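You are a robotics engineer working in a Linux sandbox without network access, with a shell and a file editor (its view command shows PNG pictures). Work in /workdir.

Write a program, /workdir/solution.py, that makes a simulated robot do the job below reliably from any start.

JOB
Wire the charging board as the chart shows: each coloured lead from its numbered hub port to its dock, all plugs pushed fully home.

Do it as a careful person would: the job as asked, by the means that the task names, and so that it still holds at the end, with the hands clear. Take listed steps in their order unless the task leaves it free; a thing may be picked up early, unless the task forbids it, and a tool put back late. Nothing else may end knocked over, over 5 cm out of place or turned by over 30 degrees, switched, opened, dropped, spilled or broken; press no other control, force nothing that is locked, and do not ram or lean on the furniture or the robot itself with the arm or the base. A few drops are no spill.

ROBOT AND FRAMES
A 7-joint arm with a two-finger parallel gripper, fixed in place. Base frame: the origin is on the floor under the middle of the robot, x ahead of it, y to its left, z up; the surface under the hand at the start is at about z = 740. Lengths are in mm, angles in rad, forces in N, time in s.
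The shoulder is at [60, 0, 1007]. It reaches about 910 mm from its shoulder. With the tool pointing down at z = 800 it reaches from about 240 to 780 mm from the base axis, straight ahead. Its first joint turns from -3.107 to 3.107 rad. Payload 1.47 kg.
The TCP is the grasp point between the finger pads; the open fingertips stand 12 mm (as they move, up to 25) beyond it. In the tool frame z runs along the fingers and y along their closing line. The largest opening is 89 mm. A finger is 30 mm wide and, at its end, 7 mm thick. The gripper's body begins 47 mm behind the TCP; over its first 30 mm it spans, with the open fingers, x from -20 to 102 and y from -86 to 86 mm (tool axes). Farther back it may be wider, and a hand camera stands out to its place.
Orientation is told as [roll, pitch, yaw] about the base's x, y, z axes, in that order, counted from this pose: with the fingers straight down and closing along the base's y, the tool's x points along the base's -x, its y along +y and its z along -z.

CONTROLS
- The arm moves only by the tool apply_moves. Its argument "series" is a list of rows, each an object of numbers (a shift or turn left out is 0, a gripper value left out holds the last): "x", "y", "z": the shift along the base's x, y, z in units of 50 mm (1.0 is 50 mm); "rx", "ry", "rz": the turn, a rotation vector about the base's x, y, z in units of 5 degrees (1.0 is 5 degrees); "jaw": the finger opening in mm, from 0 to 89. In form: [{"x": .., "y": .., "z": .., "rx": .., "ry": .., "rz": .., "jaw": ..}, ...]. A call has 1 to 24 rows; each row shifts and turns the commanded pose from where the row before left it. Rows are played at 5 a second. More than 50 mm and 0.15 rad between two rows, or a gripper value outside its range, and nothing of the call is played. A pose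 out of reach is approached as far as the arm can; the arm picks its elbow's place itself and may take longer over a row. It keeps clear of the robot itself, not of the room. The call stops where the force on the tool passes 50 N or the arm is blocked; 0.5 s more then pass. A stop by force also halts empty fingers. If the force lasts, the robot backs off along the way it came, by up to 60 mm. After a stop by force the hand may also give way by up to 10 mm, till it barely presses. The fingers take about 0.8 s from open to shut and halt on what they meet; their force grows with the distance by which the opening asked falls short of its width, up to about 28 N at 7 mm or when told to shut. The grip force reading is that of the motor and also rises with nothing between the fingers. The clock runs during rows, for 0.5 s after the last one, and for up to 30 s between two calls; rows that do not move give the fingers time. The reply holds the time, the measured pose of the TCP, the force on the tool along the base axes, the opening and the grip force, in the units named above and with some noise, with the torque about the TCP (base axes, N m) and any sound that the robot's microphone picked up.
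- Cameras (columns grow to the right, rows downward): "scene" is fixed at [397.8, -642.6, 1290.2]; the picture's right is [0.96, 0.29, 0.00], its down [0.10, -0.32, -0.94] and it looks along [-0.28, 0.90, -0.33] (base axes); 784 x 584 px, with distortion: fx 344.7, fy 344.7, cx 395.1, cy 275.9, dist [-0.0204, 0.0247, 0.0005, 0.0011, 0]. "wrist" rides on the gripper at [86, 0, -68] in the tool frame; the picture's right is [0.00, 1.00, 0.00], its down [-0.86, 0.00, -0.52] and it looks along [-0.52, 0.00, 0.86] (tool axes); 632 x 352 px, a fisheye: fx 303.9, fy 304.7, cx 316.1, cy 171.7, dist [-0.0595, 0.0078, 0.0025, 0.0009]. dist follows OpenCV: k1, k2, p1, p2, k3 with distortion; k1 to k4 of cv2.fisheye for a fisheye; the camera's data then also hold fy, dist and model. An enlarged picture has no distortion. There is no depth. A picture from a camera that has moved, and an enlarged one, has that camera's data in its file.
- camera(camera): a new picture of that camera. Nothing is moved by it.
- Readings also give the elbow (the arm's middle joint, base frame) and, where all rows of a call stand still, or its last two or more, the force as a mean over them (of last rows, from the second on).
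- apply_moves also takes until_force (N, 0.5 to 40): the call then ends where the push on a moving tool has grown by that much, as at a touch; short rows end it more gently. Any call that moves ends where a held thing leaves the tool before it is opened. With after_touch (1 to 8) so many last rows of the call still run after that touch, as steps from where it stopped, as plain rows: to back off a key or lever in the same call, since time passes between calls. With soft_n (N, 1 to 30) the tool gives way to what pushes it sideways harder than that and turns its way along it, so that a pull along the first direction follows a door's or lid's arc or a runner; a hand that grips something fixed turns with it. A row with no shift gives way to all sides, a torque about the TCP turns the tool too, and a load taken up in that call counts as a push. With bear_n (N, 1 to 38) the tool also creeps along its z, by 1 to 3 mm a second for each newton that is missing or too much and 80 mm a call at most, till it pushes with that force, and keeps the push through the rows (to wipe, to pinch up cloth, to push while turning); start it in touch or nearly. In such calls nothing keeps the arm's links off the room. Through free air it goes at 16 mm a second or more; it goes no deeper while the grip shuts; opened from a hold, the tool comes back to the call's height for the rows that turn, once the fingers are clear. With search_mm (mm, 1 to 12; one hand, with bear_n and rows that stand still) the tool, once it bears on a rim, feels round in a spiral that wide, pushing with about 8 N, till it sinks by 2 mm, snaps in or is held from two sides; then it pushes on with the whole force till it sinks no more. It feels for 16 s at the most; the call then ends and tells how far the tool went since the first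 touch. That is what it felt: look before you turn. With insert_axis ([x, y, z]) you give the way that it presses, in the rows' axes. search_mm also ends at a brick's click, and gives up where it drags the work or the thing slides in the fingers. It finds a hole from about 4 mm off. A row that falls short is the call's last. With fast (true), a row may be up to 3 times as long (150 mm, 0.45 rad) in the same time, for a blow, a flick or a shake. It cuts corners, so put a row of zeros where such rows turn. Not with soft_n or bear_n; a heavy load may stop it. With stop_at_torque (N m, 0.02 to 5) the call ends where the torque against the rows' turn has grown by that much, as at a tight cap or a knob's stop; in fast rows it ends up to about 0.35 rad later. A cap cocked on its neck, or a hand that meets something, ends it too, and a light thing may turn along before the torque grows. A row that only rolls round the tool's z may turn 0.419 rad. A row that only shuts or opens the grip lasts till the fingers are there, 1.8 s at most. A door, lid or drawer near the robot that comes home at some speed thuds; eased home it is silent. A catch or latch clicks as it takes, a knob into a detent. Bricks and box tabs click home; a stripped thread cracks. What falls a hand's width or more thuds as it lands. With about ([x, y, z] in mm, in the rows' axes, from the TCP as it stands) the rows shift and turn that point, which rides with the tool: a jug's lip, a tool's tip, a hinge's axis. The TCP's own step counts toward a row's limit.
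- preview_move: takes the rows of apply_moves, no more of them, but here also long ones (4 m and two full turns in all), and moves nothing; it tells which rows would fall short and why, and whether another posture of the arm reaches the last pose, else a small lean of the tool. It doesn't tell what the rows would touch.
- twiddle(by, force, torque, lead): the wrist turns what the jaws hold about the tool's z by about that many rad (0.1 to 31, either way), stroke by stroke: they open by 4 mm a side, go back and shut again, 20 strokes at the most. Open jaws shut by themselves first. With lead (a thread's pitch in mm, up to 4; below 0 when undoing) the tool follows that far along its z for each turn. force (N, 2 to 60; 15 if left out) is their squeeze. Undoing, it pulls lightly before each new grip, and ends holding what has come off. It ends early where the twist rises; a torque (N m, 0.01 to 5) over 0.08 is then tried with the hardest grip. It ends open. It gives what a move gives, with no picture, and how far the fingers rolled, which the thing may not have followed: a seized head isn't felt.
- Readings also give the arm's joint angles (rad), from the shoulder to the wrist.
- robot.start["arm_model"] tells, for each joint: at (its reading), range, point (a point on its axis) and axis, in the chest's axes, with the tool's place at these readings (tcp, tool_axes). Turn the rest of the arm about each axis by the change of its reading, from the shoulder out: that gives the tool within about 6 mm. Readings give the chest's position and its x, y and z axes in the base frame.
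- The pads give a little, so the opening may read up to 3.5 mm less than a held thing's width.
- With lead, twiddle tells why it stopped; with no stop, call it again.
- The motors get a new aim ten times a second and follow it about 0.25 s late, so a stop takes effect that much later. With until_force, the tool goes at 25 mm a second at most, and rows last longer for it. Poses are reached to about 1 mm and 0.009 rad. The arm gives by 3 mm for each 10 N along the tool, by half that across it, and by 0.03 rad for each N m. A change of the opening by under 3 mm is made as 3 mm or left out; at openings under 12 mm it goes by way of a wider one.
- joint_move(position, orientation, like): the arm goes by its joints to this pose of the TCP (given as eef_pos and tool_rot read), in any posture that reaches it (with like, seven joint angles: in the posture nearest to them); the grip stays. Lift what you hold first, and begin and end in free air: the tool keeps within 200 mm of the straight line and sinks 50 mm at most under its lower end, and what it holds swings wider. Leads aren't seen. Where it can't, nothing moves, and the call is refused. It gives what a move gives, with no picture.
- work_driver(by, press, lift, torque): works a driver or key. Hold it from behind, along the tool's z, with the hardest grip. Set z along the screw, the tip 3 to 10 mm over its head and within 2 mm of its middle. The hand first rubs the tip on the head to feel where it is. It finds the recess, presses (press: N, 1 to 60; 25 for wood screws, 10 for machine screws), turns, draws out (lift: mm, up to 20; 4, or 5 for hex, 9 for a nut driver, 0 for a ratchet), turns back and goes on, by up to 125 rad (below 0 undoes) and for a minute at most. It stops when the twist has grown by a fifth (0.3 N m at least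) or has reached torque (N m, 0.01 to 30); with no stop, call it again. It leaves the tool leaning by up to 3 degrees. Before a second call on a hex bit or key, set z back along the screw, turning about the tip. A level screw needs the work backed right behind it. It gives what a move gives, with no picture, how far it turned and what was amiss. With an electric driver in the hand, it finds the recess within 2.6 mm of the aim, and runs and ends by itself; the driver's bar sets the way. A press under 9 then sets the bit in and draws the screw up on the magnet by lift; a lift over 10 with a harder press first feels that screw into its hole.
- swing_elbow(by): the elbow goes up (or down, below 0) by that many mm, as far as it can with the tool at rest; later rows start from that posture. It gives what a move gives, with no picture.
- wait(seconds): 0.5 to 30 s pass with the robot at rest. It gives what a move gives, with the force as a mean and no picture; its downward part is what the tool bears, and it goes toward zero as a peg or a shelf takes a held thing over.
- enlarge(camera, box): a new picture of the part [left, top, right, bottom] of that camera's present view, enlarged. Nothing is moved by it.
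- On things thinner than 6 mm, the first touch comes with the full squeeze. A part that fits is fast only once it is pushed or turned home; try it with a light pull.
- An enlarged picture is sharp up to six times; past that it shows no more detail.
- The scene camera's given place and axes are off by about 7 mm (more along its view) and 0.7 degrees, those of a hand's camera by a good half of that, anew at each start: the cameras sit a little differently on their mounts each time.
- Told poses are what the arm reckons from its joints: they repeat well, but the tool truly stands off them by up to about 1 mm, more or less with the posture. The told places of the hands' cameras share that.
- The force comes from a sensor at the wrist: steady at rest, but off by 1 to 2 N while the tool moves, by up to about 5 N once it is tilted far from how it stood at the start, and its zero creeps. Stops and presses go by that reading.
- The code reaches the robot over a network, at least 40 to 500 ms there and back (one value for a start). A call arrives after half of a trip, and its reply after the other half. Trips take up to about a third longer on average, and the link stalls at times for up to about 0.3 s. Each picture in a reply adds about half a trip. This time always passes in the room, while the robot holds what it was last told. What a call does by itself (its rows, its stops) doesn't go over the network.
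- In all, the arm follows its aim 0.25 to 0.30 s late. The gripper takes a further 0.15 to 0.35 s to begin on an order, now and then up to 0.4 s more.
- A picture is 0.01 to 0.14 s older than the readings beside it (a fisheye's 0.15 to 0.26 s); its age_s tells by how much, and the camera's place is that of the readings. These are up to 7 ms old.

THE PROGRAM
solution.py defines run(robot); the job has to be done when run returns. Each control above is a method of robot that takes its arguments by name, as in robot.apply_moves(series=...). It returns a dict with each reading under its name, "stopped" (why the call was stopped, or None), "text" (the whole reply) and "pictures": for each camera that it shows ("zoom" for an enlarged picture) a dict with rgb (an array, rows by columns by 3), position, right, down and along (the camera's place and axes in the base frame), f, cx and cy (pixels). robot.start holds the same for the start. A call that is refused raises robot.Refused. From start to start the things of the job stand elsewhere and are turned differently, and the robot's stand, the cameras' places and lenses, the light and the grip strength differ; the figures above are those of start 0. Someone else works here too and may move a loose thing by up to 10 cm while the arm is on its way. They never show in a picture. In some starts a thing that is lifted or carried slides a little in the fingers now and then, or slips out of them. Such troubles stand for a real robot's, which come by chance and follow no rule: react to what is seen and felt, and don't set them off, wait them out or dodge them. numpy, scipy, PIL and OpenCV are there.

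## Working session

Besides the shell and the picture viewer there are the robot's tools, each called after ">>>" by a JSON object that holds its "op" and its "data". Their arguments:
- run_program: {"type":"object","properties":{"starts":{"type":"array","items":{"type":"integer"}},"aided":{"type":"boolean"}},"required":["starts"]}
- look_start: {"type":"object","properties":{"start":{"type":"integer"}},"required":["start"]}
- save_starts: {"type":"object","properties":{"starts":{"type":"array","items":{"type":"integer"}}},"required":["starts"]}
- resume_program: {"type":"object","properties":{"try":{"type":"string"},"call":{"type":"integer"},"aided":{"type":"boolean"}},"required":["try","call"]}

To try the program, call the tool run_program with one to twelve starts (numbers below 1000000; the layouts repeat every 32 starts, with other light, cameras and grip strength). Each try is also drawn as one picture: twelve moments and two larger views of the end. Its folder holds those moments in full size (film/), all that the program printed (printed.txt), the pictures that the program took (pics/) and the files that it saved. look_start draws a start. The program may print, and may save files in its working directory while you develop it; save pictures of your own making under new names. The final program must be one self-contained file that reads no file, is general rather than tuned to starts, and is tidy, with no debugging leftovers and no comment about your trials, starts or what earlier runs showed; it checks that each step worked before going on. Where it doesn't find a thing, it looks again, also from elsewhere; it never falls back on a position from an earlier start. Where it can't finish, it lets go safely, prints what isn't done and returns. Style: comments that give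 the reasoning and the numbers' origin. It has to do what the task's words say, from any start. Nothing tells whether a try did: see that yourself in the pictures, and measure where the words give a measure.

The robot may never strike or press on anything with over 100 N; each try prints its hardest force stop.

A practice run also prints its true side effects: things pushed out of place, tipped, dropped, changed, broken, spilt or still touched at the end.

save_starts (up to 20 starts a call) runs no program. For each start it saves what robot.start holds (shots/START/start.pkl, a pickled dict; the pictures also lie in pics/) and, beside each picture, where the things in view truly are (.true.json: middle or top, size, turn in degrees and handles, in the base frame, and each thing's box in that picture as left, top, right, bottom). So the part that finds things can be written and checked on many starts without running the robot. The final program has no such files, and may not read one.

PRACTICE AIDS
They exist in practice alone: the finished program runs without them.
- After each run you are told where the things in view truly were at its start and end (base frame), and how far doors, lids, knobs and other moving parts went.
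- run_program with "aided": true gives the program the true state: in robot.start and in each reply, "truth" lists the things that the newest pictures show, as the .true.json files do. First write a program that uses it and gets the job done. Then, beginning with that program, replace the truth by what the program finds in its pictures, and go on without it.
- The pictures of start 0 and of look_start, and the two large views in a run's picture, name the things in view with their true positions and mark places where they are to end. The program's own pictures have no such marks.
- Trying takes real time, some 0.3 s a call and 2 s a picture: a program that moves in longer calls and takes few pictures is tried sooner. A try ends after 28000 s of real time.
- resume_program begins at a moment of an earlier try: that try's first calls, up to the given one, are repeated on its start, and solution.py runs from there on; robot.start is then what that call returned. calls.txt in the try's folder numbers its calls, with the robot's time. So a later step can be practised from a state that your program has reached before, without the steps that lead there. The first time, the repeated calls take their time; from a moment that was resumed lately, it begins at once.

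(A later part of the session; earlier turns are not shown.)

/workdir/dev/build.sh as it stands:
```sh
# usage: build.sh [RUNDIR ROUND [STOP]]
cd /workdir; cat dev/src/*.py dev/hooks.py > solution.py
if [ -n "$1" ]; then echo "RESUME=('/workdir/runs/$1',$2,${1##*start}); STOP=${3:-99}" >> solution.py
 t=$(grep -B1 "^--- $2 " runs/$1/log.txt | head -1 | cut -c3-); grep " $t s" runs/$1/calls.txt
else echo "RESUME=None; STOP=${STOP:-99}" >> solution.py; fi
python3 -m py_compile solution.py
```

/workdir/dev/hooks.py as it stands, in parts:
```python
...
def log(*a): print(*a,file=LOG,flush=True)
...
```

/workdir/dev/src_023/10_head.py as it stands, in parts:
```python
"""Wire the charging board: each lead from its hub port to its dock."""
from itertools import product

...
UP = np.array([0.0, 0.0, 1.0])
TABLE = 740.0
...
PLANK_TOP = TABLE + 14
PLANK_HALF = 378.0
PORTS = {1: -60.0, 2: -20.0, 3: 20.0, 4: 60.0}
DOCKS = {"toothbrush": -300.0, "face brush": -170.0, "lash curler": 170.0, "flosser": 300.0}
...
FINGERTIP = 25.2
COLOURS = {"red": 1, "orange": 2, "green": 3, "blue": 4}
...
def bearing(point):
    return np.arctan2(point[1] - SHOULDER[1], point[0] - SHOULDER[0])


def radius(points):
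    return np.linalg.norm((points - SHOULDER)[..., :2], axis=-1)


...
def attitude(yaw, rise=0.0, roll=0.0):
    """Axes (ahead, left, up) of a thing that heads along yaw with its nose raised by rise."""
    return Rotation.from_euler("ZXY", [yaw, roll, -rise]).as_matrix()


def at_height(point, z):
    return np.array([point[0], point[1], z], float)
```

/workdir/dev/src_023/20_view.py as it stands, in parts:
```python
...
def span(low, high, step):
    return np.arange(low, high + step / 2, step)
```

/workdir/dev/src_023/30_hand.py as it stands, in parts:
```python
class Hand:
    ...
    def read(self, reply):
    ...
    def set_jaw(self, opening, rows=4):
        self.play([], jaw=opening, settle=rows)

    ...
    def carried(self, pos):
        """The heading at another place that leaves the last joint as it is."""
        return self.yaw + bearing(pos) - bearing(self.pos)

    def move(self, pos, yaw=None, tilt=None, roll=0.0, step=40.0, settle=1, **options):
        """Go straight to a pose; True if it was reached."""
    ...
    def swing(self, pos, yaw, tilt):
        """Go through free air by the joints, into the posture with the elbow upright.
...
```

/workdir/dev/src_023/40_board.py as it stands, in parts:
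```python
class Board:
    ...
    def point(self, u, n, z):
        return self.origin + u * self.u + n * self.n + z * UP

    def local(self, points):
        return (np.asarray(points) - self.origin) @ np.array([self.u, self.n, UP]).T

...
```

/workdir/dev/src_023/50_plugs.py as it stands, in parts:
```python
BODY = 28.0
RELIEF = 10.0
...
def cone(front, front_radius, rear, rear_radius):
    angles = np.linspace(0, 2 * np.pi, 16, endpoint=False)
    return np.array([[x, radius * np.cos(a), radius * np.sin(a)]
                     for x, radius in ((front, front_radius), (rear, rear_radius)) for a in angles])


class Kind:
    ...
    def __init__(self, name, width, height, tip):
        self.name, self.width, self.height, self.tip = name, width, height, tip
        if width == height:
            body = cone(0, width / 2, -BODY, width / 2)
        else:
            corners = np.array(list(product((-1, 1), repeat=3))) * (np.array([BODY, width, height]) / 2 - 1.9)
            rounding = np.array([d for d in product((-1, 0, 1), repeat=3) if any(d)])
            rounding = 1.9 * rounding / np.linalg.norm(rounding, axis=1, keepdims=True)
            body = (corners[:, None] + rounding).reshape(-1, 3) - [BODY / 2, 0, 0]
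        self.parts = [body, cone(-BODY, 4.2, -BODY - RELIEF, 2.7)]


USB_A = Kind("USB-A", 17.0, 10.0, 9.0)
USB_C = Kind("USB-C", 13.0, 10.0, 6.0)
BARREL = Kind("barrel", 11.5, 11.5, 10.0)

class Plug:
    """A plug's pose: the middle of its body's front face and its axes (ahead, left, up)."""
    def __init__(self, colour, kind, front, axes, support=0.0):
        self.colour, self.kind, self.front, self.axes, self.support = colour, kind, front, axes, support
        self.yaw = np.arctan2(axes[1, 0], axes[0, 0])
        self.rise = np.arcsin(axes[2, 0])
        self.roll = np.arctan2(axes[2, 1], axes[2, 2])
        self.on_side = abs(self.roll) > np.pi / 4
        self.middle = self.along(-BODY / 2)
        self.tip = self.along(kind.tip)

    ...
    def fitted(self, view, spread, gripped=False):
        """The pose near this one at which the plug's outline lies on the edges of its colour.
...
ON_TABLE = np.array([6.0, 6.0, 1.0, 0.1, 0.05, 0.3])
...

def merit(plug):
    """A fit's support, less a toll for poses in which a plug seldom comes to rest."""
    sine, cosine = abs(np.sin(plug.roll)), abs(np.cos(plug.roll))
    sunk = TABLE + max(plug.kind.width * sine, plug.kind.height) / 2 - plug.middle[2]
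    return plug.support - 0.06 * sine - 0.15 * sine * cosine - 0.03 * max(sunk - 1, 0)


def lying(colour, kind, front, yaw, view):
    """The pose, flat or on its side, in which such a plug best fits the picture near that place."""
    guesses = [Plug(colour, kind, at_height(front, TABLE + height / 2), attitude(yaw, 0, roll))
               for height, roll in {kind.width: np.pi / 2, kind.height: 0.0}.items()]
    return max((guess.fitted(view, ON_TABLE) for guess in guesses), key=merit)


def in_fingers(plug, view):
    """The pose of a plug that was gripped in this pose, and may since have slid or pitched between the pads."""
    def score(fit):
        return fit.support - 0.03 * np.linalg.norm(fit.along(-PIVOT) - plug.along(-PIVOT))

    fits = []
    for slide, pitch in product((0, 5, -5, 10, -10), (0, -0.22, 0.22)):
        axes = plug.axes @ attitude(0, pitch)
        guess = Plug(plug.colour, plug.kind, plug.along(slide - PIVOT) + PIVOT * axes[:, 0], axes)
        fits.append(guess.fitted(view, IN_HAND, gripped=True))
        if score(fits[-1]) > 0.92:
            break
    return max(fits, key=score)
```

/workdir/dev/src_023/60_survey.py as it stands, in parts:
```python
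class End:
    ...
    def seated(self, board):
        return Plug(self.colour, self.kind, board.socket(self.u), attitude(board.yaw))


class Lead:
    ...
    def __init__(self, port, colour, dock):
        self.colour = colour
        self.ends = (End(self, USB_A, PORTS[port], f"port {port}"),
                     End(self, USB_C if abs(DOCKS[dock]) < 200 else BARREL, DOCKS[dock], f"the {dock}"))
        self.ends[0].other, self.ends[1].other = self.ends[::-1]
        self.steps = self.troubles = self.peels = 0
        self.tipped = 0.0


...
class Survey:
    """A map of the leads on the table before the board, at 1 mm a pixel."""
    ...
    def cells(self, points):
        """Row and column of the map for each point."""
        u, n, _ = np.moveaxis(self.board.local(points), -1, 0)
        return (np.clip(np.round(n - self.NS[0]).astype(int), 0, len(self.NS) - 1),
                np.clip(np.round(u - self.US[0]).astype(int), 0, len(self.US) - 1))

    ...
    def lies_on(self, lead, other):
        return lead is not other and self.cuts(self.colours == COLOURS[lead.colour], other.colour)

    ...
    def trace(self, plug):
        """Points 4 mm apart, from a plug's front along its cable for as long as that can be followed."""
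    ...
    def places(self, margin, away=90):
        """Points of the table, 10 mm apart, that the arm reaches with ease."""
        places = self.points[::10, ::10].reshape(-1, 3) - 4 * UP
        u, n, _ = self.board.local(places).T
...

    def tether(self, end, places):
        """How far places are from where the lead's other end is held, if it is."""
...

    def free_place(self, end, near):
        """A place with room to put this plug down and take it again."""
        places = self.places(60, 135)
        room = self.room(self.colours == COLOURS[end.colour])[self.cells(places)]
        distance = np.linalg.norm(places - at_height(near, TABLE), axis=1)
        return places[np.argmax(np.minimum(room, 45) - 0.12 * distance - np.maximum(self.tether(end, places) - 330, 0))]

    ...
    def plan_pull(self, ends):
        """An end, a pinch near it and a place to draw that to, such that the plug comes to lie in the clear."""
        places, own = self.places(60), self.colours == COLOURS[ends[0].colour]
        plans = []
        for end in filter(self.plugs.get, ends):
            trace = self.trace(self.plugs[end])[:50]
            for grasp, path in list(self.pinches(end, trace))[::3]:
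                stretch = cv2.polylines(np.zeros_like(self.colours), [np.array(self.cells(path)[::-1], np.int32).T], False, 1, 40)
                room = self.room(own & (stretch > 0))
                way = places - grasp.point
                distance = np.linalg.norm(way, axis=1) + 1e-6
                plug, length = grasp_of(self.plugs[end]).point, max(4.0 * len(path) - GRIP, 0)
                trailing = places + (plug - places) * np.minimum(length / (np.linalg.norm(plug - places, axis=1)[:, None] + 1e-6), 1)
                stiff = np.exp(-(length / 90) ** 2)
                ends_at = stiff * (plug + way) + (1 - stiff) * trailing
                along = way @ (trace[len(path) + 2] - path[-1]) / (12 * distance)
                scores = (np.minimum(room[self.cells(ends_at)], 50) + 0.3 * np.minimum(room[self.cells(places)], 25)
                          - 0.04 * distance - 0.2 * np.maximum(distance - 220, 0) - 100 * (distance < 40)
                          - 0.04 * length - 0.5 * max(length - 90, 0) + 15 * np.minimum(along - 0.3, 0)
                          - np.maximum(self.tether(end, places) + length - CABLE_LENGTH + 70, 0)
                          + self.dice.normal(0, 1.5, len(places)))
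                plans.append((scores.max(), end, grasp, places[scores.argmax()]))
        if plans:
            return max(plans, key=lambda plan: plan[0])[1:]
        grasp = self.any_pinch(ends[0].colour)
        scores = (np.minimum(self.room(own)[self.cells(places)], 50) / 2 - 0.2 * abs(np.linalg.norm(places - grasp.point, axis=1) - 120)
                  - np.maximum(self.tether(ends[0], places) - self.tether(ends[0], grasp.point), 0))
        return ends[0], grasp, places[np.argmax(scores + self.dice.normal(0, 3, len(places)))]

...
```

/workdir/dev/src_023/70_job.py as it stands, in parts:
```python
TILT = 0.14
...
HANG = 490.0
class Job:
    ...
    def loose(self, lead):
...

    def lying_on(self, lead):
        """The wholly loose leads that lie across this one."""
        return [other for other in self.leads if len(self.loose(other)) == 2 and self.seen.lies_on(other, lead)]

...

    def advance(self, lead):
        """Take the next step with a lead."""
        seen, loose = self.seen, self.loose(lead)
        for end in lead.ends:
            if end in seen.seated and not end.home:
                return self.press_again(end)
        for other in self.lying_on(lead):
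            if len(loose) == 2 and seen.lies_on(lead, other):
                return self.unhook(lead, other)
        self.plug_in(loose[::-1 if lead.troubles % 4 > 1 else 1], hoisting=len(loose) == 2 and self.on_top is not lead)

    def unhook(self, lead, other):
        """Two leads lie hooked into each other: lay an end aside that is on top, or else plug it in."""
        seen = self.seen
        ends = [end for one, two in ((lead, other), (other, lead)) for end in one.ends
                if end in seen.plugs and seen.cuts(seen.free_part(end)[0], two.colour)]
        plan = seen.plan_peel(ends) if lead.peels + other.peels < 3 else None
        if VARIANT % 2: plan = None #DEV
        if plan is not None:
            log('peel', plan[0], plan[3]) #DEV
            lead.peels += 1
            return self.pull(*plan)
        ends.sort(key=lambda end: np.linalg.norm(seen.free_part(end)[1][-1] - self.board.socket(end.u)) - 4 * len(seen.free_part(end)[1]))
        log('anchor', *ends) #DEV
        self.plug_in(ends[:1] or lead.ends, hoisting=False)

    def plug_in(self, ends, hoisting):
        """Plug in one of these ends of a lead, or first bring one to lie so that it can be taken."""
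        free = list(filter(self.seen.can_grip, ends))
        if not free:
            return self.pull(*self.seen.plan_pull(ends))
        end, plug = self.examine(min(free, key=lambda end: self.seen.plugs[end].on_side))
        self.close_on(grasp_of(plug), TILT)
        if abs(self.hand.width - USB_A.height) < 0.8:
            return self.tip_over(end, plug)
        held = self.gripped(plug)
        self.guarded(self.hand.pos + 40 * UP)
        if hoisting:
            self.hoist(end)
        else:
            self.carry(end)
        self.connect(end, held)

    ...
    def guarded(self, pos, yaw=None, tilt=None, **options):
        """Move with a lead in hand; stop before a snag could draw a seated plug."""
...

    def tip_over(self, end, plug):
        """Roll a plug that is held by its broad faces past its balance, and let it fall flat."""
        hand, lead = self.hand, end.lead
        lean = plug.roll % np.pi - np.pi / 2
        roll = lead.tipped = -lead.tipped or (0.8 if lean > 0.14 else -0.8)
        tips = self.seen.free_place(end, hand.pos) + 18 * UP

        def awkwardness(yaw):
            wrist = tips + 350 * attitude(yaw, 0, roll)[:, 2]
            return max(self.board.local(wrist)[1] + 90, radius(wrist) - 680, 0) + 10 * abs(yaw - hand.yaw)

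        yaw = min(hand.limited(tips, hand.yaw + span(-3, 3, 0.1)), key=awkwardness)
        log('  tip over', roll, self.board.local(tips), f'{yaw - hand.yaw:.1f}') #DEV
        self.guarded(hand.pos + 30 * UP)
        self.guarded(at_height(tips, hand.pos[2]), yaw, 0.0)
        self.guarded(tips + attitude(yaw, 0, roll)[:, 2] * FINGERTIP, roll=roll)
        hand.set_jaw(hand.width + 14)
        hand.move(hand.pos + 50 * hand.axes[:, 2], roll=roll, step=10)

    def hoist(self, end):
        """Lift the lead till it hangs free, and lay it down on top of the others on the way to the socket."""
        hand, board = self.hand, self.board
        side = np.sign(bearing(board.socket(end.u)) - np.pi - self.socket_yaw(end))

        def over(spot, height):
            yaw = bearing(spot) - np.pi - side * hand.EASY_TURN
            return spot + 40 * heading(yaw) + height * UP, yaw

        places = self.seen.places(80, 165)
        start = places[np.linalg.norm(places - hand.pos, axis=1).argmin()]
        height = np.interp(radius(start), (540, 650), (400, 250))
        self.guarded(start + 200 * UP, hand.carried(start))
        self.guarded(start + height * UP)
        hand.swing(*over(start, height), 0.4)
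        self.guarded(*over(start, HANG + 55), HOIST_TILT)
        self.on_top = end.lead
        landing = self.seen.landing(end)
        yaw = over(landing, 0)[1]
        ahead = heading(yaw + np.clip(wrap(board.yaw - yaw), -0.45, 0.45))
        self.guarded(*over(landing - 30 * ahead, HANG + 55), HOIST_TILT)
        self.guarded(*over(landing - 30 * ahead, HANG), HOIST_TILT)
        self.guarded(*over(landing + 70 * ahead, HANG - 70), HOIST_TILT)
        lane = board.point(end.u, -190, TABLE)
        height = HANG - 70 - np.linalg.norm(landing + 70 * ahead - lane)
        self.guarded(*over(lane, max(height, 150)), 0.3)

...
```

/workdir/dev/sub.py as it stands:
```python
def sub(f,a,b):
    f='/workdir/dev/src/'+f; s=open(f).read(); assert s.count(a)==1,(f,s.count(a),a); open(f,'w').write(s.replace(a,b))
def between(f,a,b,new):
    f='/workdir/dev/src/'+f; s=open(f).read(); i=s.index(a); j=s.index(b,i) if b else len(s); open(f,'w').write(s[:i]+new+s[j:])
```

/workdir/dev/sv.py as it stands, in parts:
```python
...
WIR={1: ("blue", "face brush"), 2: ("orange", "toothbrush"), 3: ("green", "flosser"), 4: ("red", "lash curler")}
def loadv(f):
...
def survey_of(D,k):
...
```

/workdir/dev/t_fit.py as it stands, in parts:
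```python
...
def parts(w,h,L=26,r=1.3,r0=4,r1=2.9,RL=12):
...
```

View /workdir/dev/v.jpg

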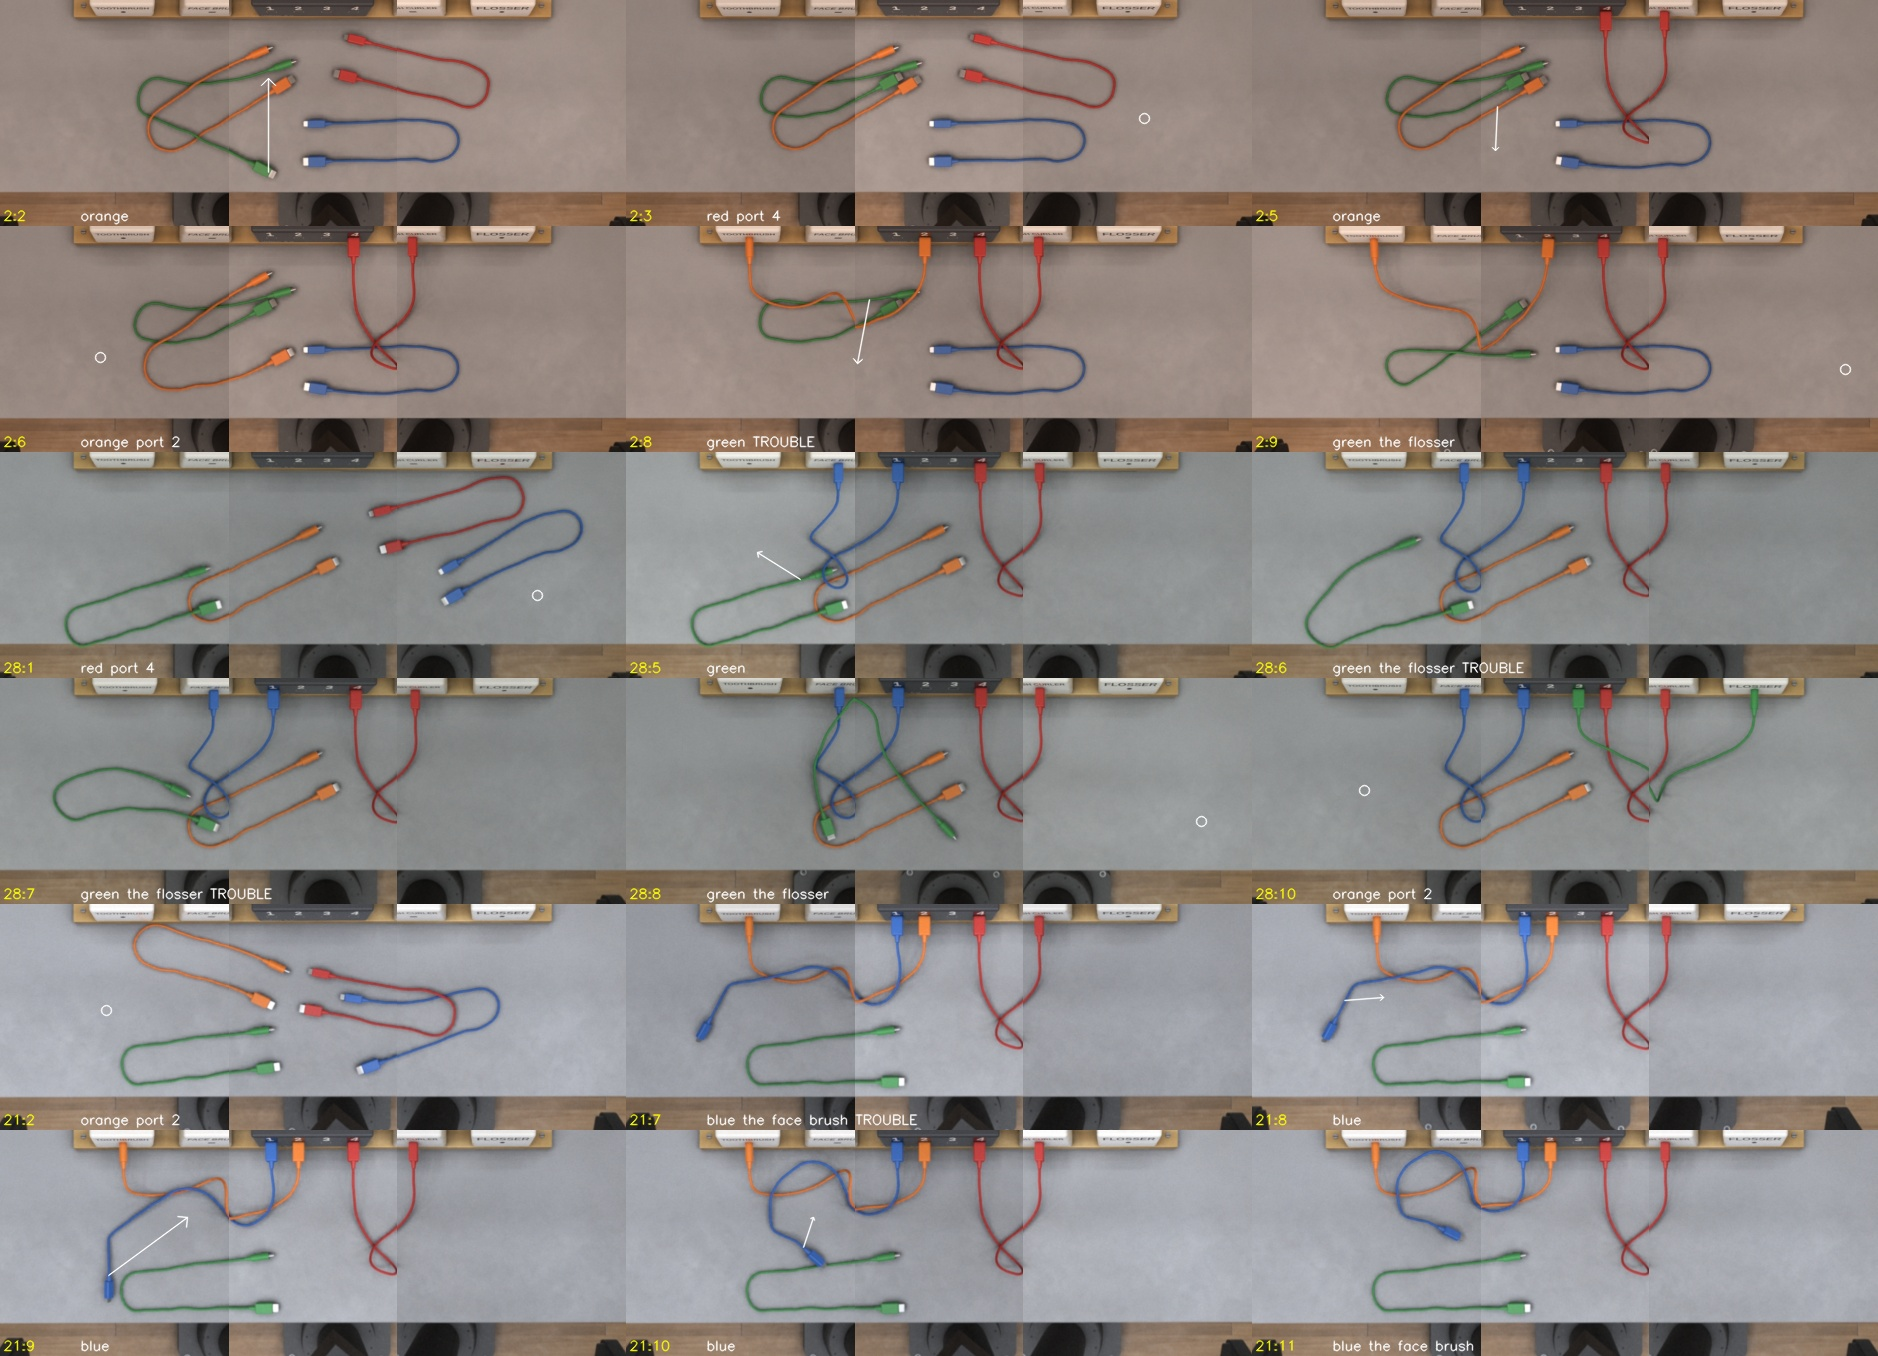

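```bash
cd /workdir; python3 dev/sv.py 53:2,3,4,5,6,7 57:2,3,7,8,9,10,11,12,13 ; sed -n '/^--- 2 /,/^--- 3 /p' runs/023_start53/log.txt | cut -c1-170 | grep -v "^---"; grep -h "SWING\|SHORT" runs/023_*/log.txt | grep -v "^  SWING \[ *-\?0\.. *-\?0\.. *-\?0\.. *\]" | cut -c1-150 | head -20; grep -h -A3 "^--- 7 " runs/023_start21/log.txt | tail -1
```

```text
    bA:93,-229,108(0.93) bB:72,-172,107(0.94) oA:-84,-122,-115(0.89) oB:-58,-68,-116(0.97) gA:-78,-231,-81(0.77) gB:-85,-172,-82(0.78) rA:1,-139,79(0.97)
connect blue plug for port 1
  SWING [-0.3 -0.2 -0.4] [-0.1 -0.3  1.6  1.7  0.   1.2  0.8] [ 0.7 -0.6 -0.   2.5  0.1  1.3  1.2] 8.0 None
  hover USB-A 0.96 [  89.8 -227.5  744.3] [-0.9  3.5  0.3] [-1.1 -0. ]
  touch -0.0 [-0.2  0.1 -0. ]
  grip 17.3 27.8
  landing [-310. -130.  740.] room 72 chord 266
  sight 1.00 [ 30.   -1.5 -24.3] [-0.1 -1.5  4.6] 12.2 None 16.7 [ 1.2  0.3 -0.1  2.2 -0.1  0.5 -2.7]
TROUBLE the blue plug for port 1 has slid in the fingers
@ 293.4
  SWING [ 16.5 -36.3   0.3] [ 1.6  0.4  0.1  1.1 -0.2  1.7 -1.2] [ 1.6  0.4  0.1  1.1 -0.2  1.7 -1.2] 0.0 None
  SHORT [  14.1  -35.4 -173. ] 3.47 [1.57, 0.44, 0.1, 1.1, -0.17, 1.65, -1.16] [1.66, 0.84, -0.01, 0.35, -0.14, 2.11, -0.72] 1163.8 None
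  SHORT [  14.3  -39.  -172.4] 3.4 [1.65, 0.78, -0.0, 0.45, -0.13, 2.06, -0.72] [1.66, 0.82, -0.06, 0.37, -0.1, 2.11, -0.66] 1167.2 None
  SWING [ 13.8 -37.1  -0.3] [ 1.6  0.5 -0.   0.9 -0.1  1.9 -0.4] [ 1.6  0.5 -0.   0.9 -0.1  1.9 -0.4] 0.0 None
  SHORT [  13.1  -36.8 -148.6] 2.93 [1.57, 0.48, -0.02, 0.91, -0.05, 1.87, -0.43] [1.56, 0.78, -0.03, 0.36, -0.02, 2.18, -0.19] 1179.0 None
  SHORT [  13.   -36.8 -147.7] 2.92 [1.56, 0.68, -0.02, 0.53, -0.03, 2.1, -0.18] [1.55, 0.74, -0.02, 0.44, -0.02, 2.15, -0.17] 1189.0 None
  SHORT [5.6 0.  7.8] None [0.92, 0.26, 0.0, 2.26, 0.0, 0.62, 2.52] [2.2, 0.52, -1.09, 2.48, -0.25, 0.22, 3.06] 1248.9 None
  SHORT [5.6 0.  7.7] None [2.2, 0.52, -1.09, 2.48, -0.25, 0.22, 3.06] [2.2, 0.52, -1.09, 2.48, -0.25, 0.22, 3.06] 1248.9 None
  hover USB-C 0.55 [-376.3 -173.   745.5] [-1.2 -0.5  0.3] [1.2 8.9]
```

View /workdir/dev/v.jpg

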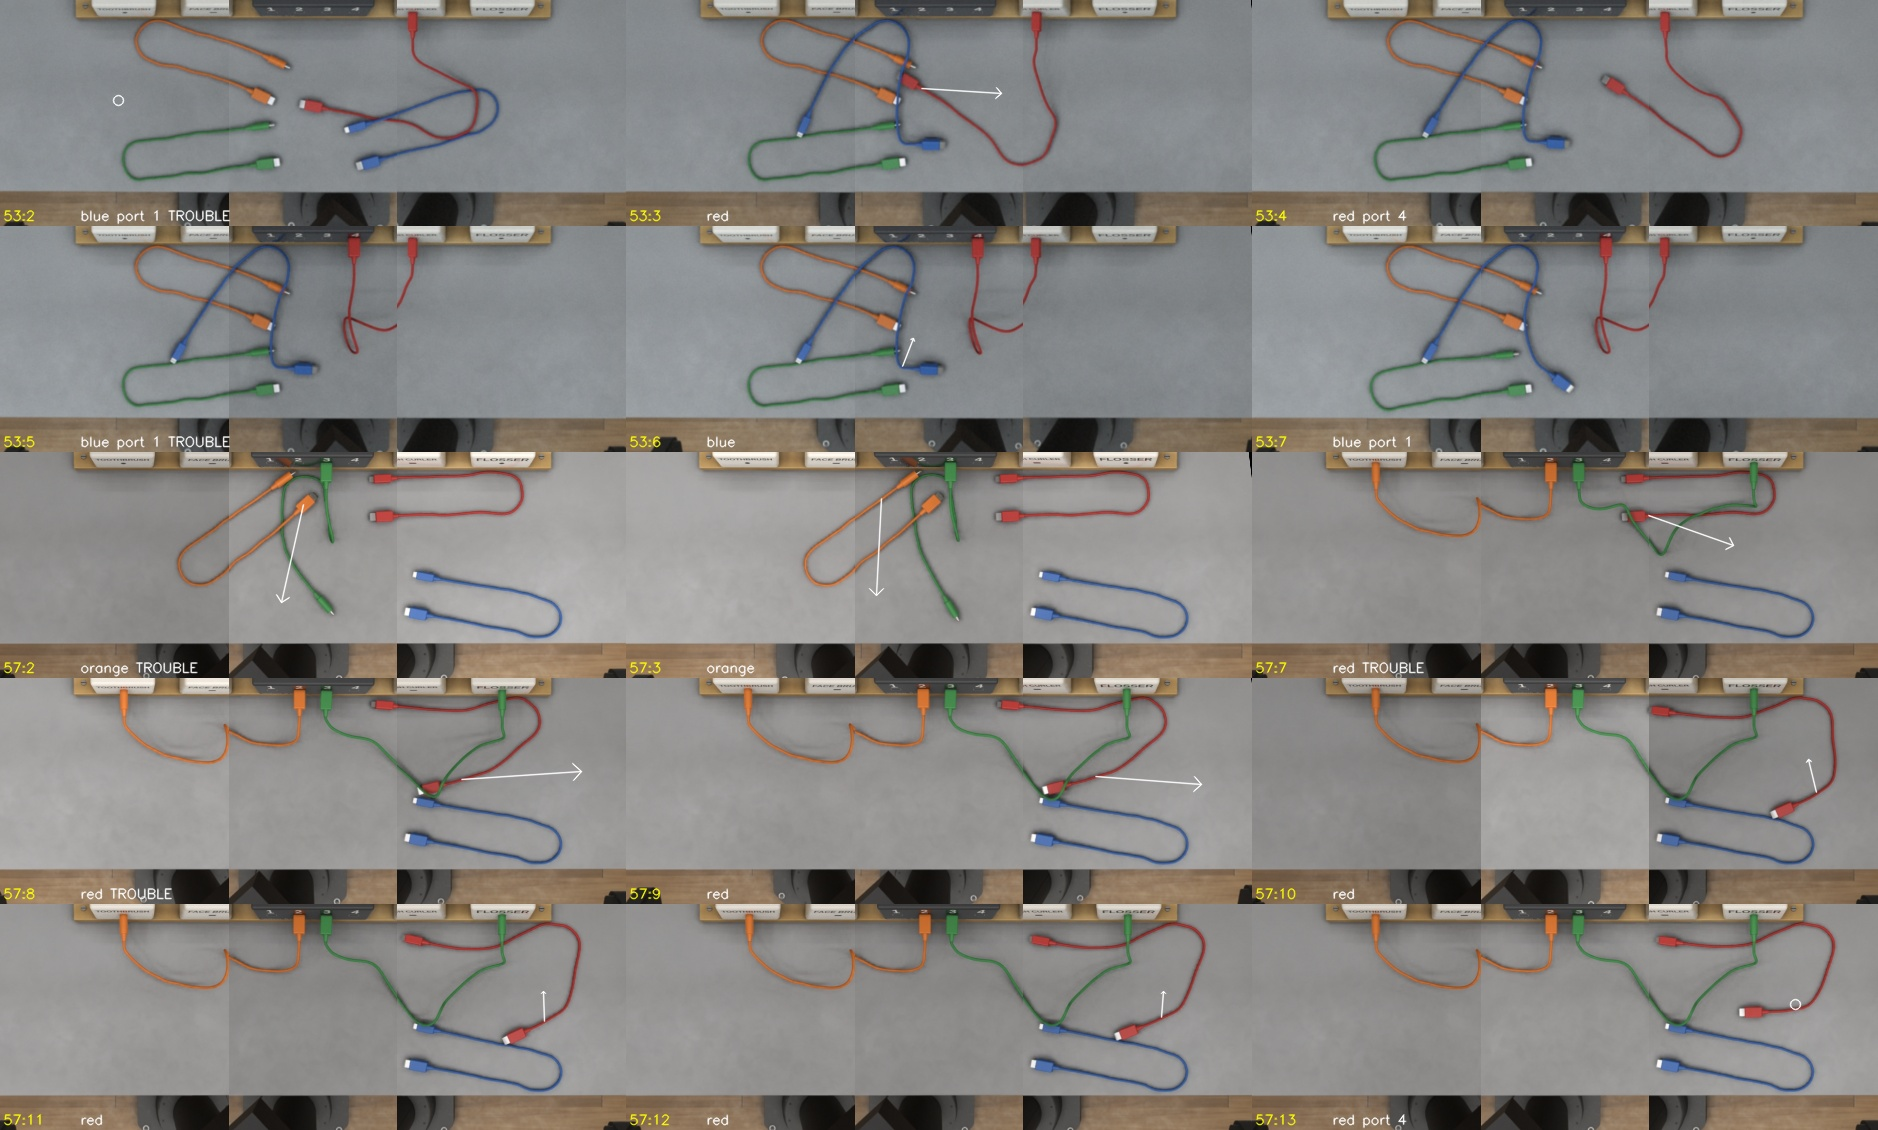

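```bash
cd /workdir; cat > /tmp/e5.py <<'E'
import sys; sys.path.insert(0,'dev')
from sub import *
sub('10_head.py','from itertools import product','from itertools import combinations, permutations, product')
sub('10_head.py','PLANK_HALF = 378.0\n','')
F='50_plugs.py'
between(F,'def merit(','def in_fingers(','''def merit(plug):
    """A fit's support, less a toll for poses in which a plug seldom comes to rest."""
    sine, cosine = abs(np.sin(plug.roll)), abs(np.cos(plug.roll))
    sunk = TABLE + plug.kind.resting(plug.roll) - plug.middle[2]
    return plug.support - 0.06 * sine - 0.15 * sine * cosine - 0.03 * max(sunk - 1, 0)


def lying(colour, kind, front, yaw, view):
    """The pose (flat, on its side or aslant) in which such a plug best fits the picture near that place."""
    fits = []
    for roll in np.radians([0] if kind is BARREL else [0, 90, 45, -45]):
        guess = Plug(colour, kind, at_height(front, TABLE + kind.resting(roll)), attitude(yaw, 0, roll))
        fits.append(guess.fitted(view, ON_TABLE))
        if merit(fits[-1]) > 0.9:
            break
    return max(fits, key=merit)


''')
sub(F,'''        self.parts = [body, cone(-BODY, 4.2, -BODY - RELIEF, 2.7)]
''','''        self.parts = [body, cone(-BODY, 4.2, -BODY - RELIEF, 2.7)]

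    def resting(self, roll):
        """The height of its axis when it lies on the table, rolled that far."""
        return np.max(self.parts[0] @ attitude(0, 0, roll)[2])
''')
sub(F,'self.on_side = abs(self.roll) > np.pi / 4','self.on_side = abs(np.sin(self.roll)) > 0.5')
F='60_survey.py'
sub(F,'''        self.steps = self.troubles = self.peels = 0
        self.tipped = 0.0
''','''        self.steps = self.troubles = self.peels = 0
        self.tipped = []
''')
sub(F,'100 * (distance < 40)','100 * (distance < 65)')
sub(F,'''- 0.5 * max(length - 90, 0) + 15''','''- 0.5 * max(length - 90, 0) * (end.other in self.seated)
                          - 30 * self.fenced(grasp.point, places, end.colour) + 15''')
sub(F,'''                  - np.maximum(self.tether(ends[0], places) - self.tether(ends[0], grasp.point), 0))''','''                  - np.maximum(self.tether(ends[0], places) - self.tether(ends[0], grasp.point), 0)
                  - 30 * self.fenced(grasp.point, places, ends[0].colour))''')
sub(F,'self.trace(self.plugs[end])[:50]','self.trace(self.plugs[end])[:60]')
sub(F,'''    def free_place(''','''    def fenced(self, start, places, colour):
        """For each place, whether another lead that is plugged in lies across the way there."""
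        wired = np.isin(self.colours, [COLOURS[end.colour] for end in self.seated if end.colour != colour])
        wired = cv2.dilate(wired.astype(np.uint8), np.ones((17, 17), np.uint8))
        return wired[self.cells(start + (places - start) * span(0, 1, 0.04)[:, None, None])].any(axis=0)

    def free_place(''')
F='70_job.py'
between(F,'    def lying_on(','    def advance(','''    def pins(self, lead, other):
        """Whether a wholly loose lead lies across another that has yet to be moved."""
        return len(self.loose(lead)) == 2 and bool(self.loose(other)) and self.seen.lies_on(lead, other)

    def hooked(self, lead):
        """The loose leads that pass both over and under this one."""
        return [other for other in self.leads if self.pins(lead, other) and self.pins(other, lead)]

    def choose(self):
        """The lead to go on with, or None: the first of the order in which the leads hinder each other least."""
        def hindrance(first, later):
            left, right = sorted(end.u for end in first.ends)
            plugs = [self.board.local(self.seen.plugs[end].middle) for end in later.ends if end in self.seen.plugs]
            covered = sum((n + 270) / 100 * np.clip(1 - max(left - u, u - right) / 100, 0.05, 1) for u, n, _ in plugs)
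            return (covered + 5 * (later is self.on_top) + 10 * (2 - len(self.loose(later))) + 30 * self.pins(later, first)
                    + 5 * len(self.hooked(later)) + 100 * (first.steps // 10))

        left = [lead for lead in self.leads if lead.steps + lead.troubles < 26 and not all(end.home for end in lead.ends)]
        costs = {pair: hindrance(*pair) for pair in permutations(left, 2)}
        return min(permutations(left), key=lambda order: sum(map(costs.get, combinations(order, 2))))[0] if left else None

''')
sub(F,'''        for other in self.lying_on(lead):
            if len(loose) == 2 and seen.lies_on(lead, other):
                return self.unhook(lead, other)
''','''        for other in self.hooked(lead):
            return self.unhook(lead, other)
''')
sub(F,'        if VARIANT % 2: plan = None #DEV\n','')
sub(F,'''        if abs(self.hand.width - USB_A.height) < 0.8:
''','''        if 9 < self.hand.width < 21 and abs(self.hand.width - end.kind.width) > 0.8:
''')
between(F,'    def tip_over(','    def hoist(','''    def tip_over(self, end, plug):
        """Roll a plug that does not lie flat past its balance, and let it fall."""
        hand, board, tried = self.hand, self.board, end.lead.tipped
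        lean = plug.roll % np.pi - np.pi / 2
        roll = -tried[-1] if len(tried) % 2 and not 0.35 < abs(lean) < 1.2 else 0.8 if lean > 0.14 else -0.8
        near = hand.pos
        if tried and len(tried) % 2 == 0:
            near = board.point(end.other.u + self.dice.choice([-1, 1]) * self.dice.uniform(100, 300), -190, TABLE)
        tried.append(roll)
        tips = self.seen.free_place(end, near) + 18 * UP
        lift = 30 + np.linalg.norm(tips - hand.pos) / 3

        def awkwardness(yaw):
            wrist = tips + 350 * attitude(yaw, 0, roll)[:, 2]
            return max(board.local(wrist)[1] + 90, radius(wrist) - 680, 0) + 10 * abs(yaw - hand.yaw)

        yaw = min(bearing(tips) - np.pi + span(-2.1, 2.1, 0.1), key=awkwardness)
        log('  tip over', roll, board.local(tips), f'{yaw - hand.yaw:.1f}') #DEV
        self.guarded(hand.pos + 30 * UP)
        self.guarded((hand.pos + tips) / 2 + lift * UP, (hand.yaw + yaw) / 2, 0.0)
        self.guarded(tips + (FINGERTIP + 15) * UP, yaw)
        self.guarded(tips + attitude(yaw, 0, roll)[:, 2] * FINGERTIP, roll=roll)
        hand.set_jaw(hand.width + 14)
        hand.move(hand.pos + 50 * hand.axes[:, 2], roll=roll, step=10)

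''')
between(F,'        places = self.seen.places(80, 165)','        self.guarded(*over(start, HANG + 55)','''        places = self.seen.places(80, 165)
        start = places[np.argmin(np.linalg.norm(places - hand.pos, axis=1) + 10 * np.maximum(radius(places) - 550, 0))]
        self.guarded(start + 200 * UP, hand.carried(start))
        self.guarded(start + 380 * UP)
        hand.swing(hand.pos, over(start, 0)[1], TILT)
        self.guarded(*over(start, 400), 0.4)
''')
E
python3 /tmp/e5.py; cat > dev/t_order.py <<'E'
import sys
exec(open('dev/sv.py').read().split("if __name__")[0])
for a in sys.argv[1:]:
    s,_,k=a.partition(':'); k=int(k or 1); D=sorted(glob.glob(f'runs/02[013-9]_start{s}'))[-1]
    V=[loadv(f'{D}/{k:02d}v{i}.pkl') for i in range(3)]; b=V[0][1]
    job=Job(None,b,WIR); job.seen=sv=Survey([v for v,_ in V],b,job.ends,[],job.dice); o=''
    n=len(sv.plugs); side=sum(p.on_side for p in sv.plugs.values())
    while (l:=job.choose()):
        o+=l.colour[0]
        for e in l.ends: e.home=True; sv.seated[e]=0
    print(a,o,n,side,end=' | ')
E
time python3 dev/t_order.py 1 3 7 12 13 14 16 17 19 20 24 31 23 28 2:3 6:2 11:3 21:2 25:2 38:2 34:2
cat > dev/t_slant.py <<'E'
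import sys
exec(open('dev/sv.py').read().split("if __name__")[0])
for s,k,kind in [(21,7,USB_C),(38,9,USB_C),(38,12,USB_C),(38,13,USB_C),(38,17,USB_C),(38,20,USB_C),(53,5,USB_A)]:
    D=f'runs/023_start{s}'; sv=survey_of(D,k); p=[p for e,p in sv.plugs.items() if e.colour=='blue' and e.kind is kind][0]
    v,b=loadv(f'{D}/{k:02d}h0.pkl'); q=lying('blue',kind,p.front,p.yaw,v)
    print(s,k,f'{p.support:.2f} {q.support:.2f}',np.degrees([p.roll,q.roll,q.rise]),q.middle[2]-740)
E
echo; python3 dev/t_slant.py
```

```text
1 rgob 8 0 | 3 brgo 8 1 | 7 rgob 8 0 | 12 obrg 8 0 | 13 obrg 8 0 | 14 orgb 8 0 | 16 obrg 8 0 | 17 obrg 8 0 | 19 robg 8 0 | 20 robg 8 0 | 24 robg 8 0 | 31 rgob 8 0 | 23 robg 8 0 | 28 brgo 8 1 | 2:3 rogb 8 0 | 6:2 rogb 8 0 | 11:3 obrg 8 0 | 21:2 rgob 8 1 | 25:2 rgob 8 0 | 38:2 rgob 8 1 | 34:2 brgo 8 1 | 
21 7 0.99 0.96 [  6.7 -44.1  -0.6] 6.506130357889674
38 9 0.99 0.96 [ -4.6 -54.9  -5.2] 6.916063400801477
38 12 0.95 0.96 [ -2.8 -65.2  -1.5] 5.654364205426873
38 13 0.96 0.96 [ -0.1 -63.4  -2.3] 6.057149567377223
38 17 0.95 0.96 [ 15.4 -36.2  -0.1] 6.29488755551688
38 20 0.95 0.96 [  5.6 -53.2  -4.3] 7.198871684288861
53 5 0.96 0.96 [-3.  22.7 -1.2] 6.184850151671753
real	3m26.628s
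user	3m25.896s
sys	0m1.158s
```

```bash
cd /workdir; STOP=26 sh dev/build.sh; python3 dev/lint.py
```

```text
unused ['time'] [] {'height'}
```

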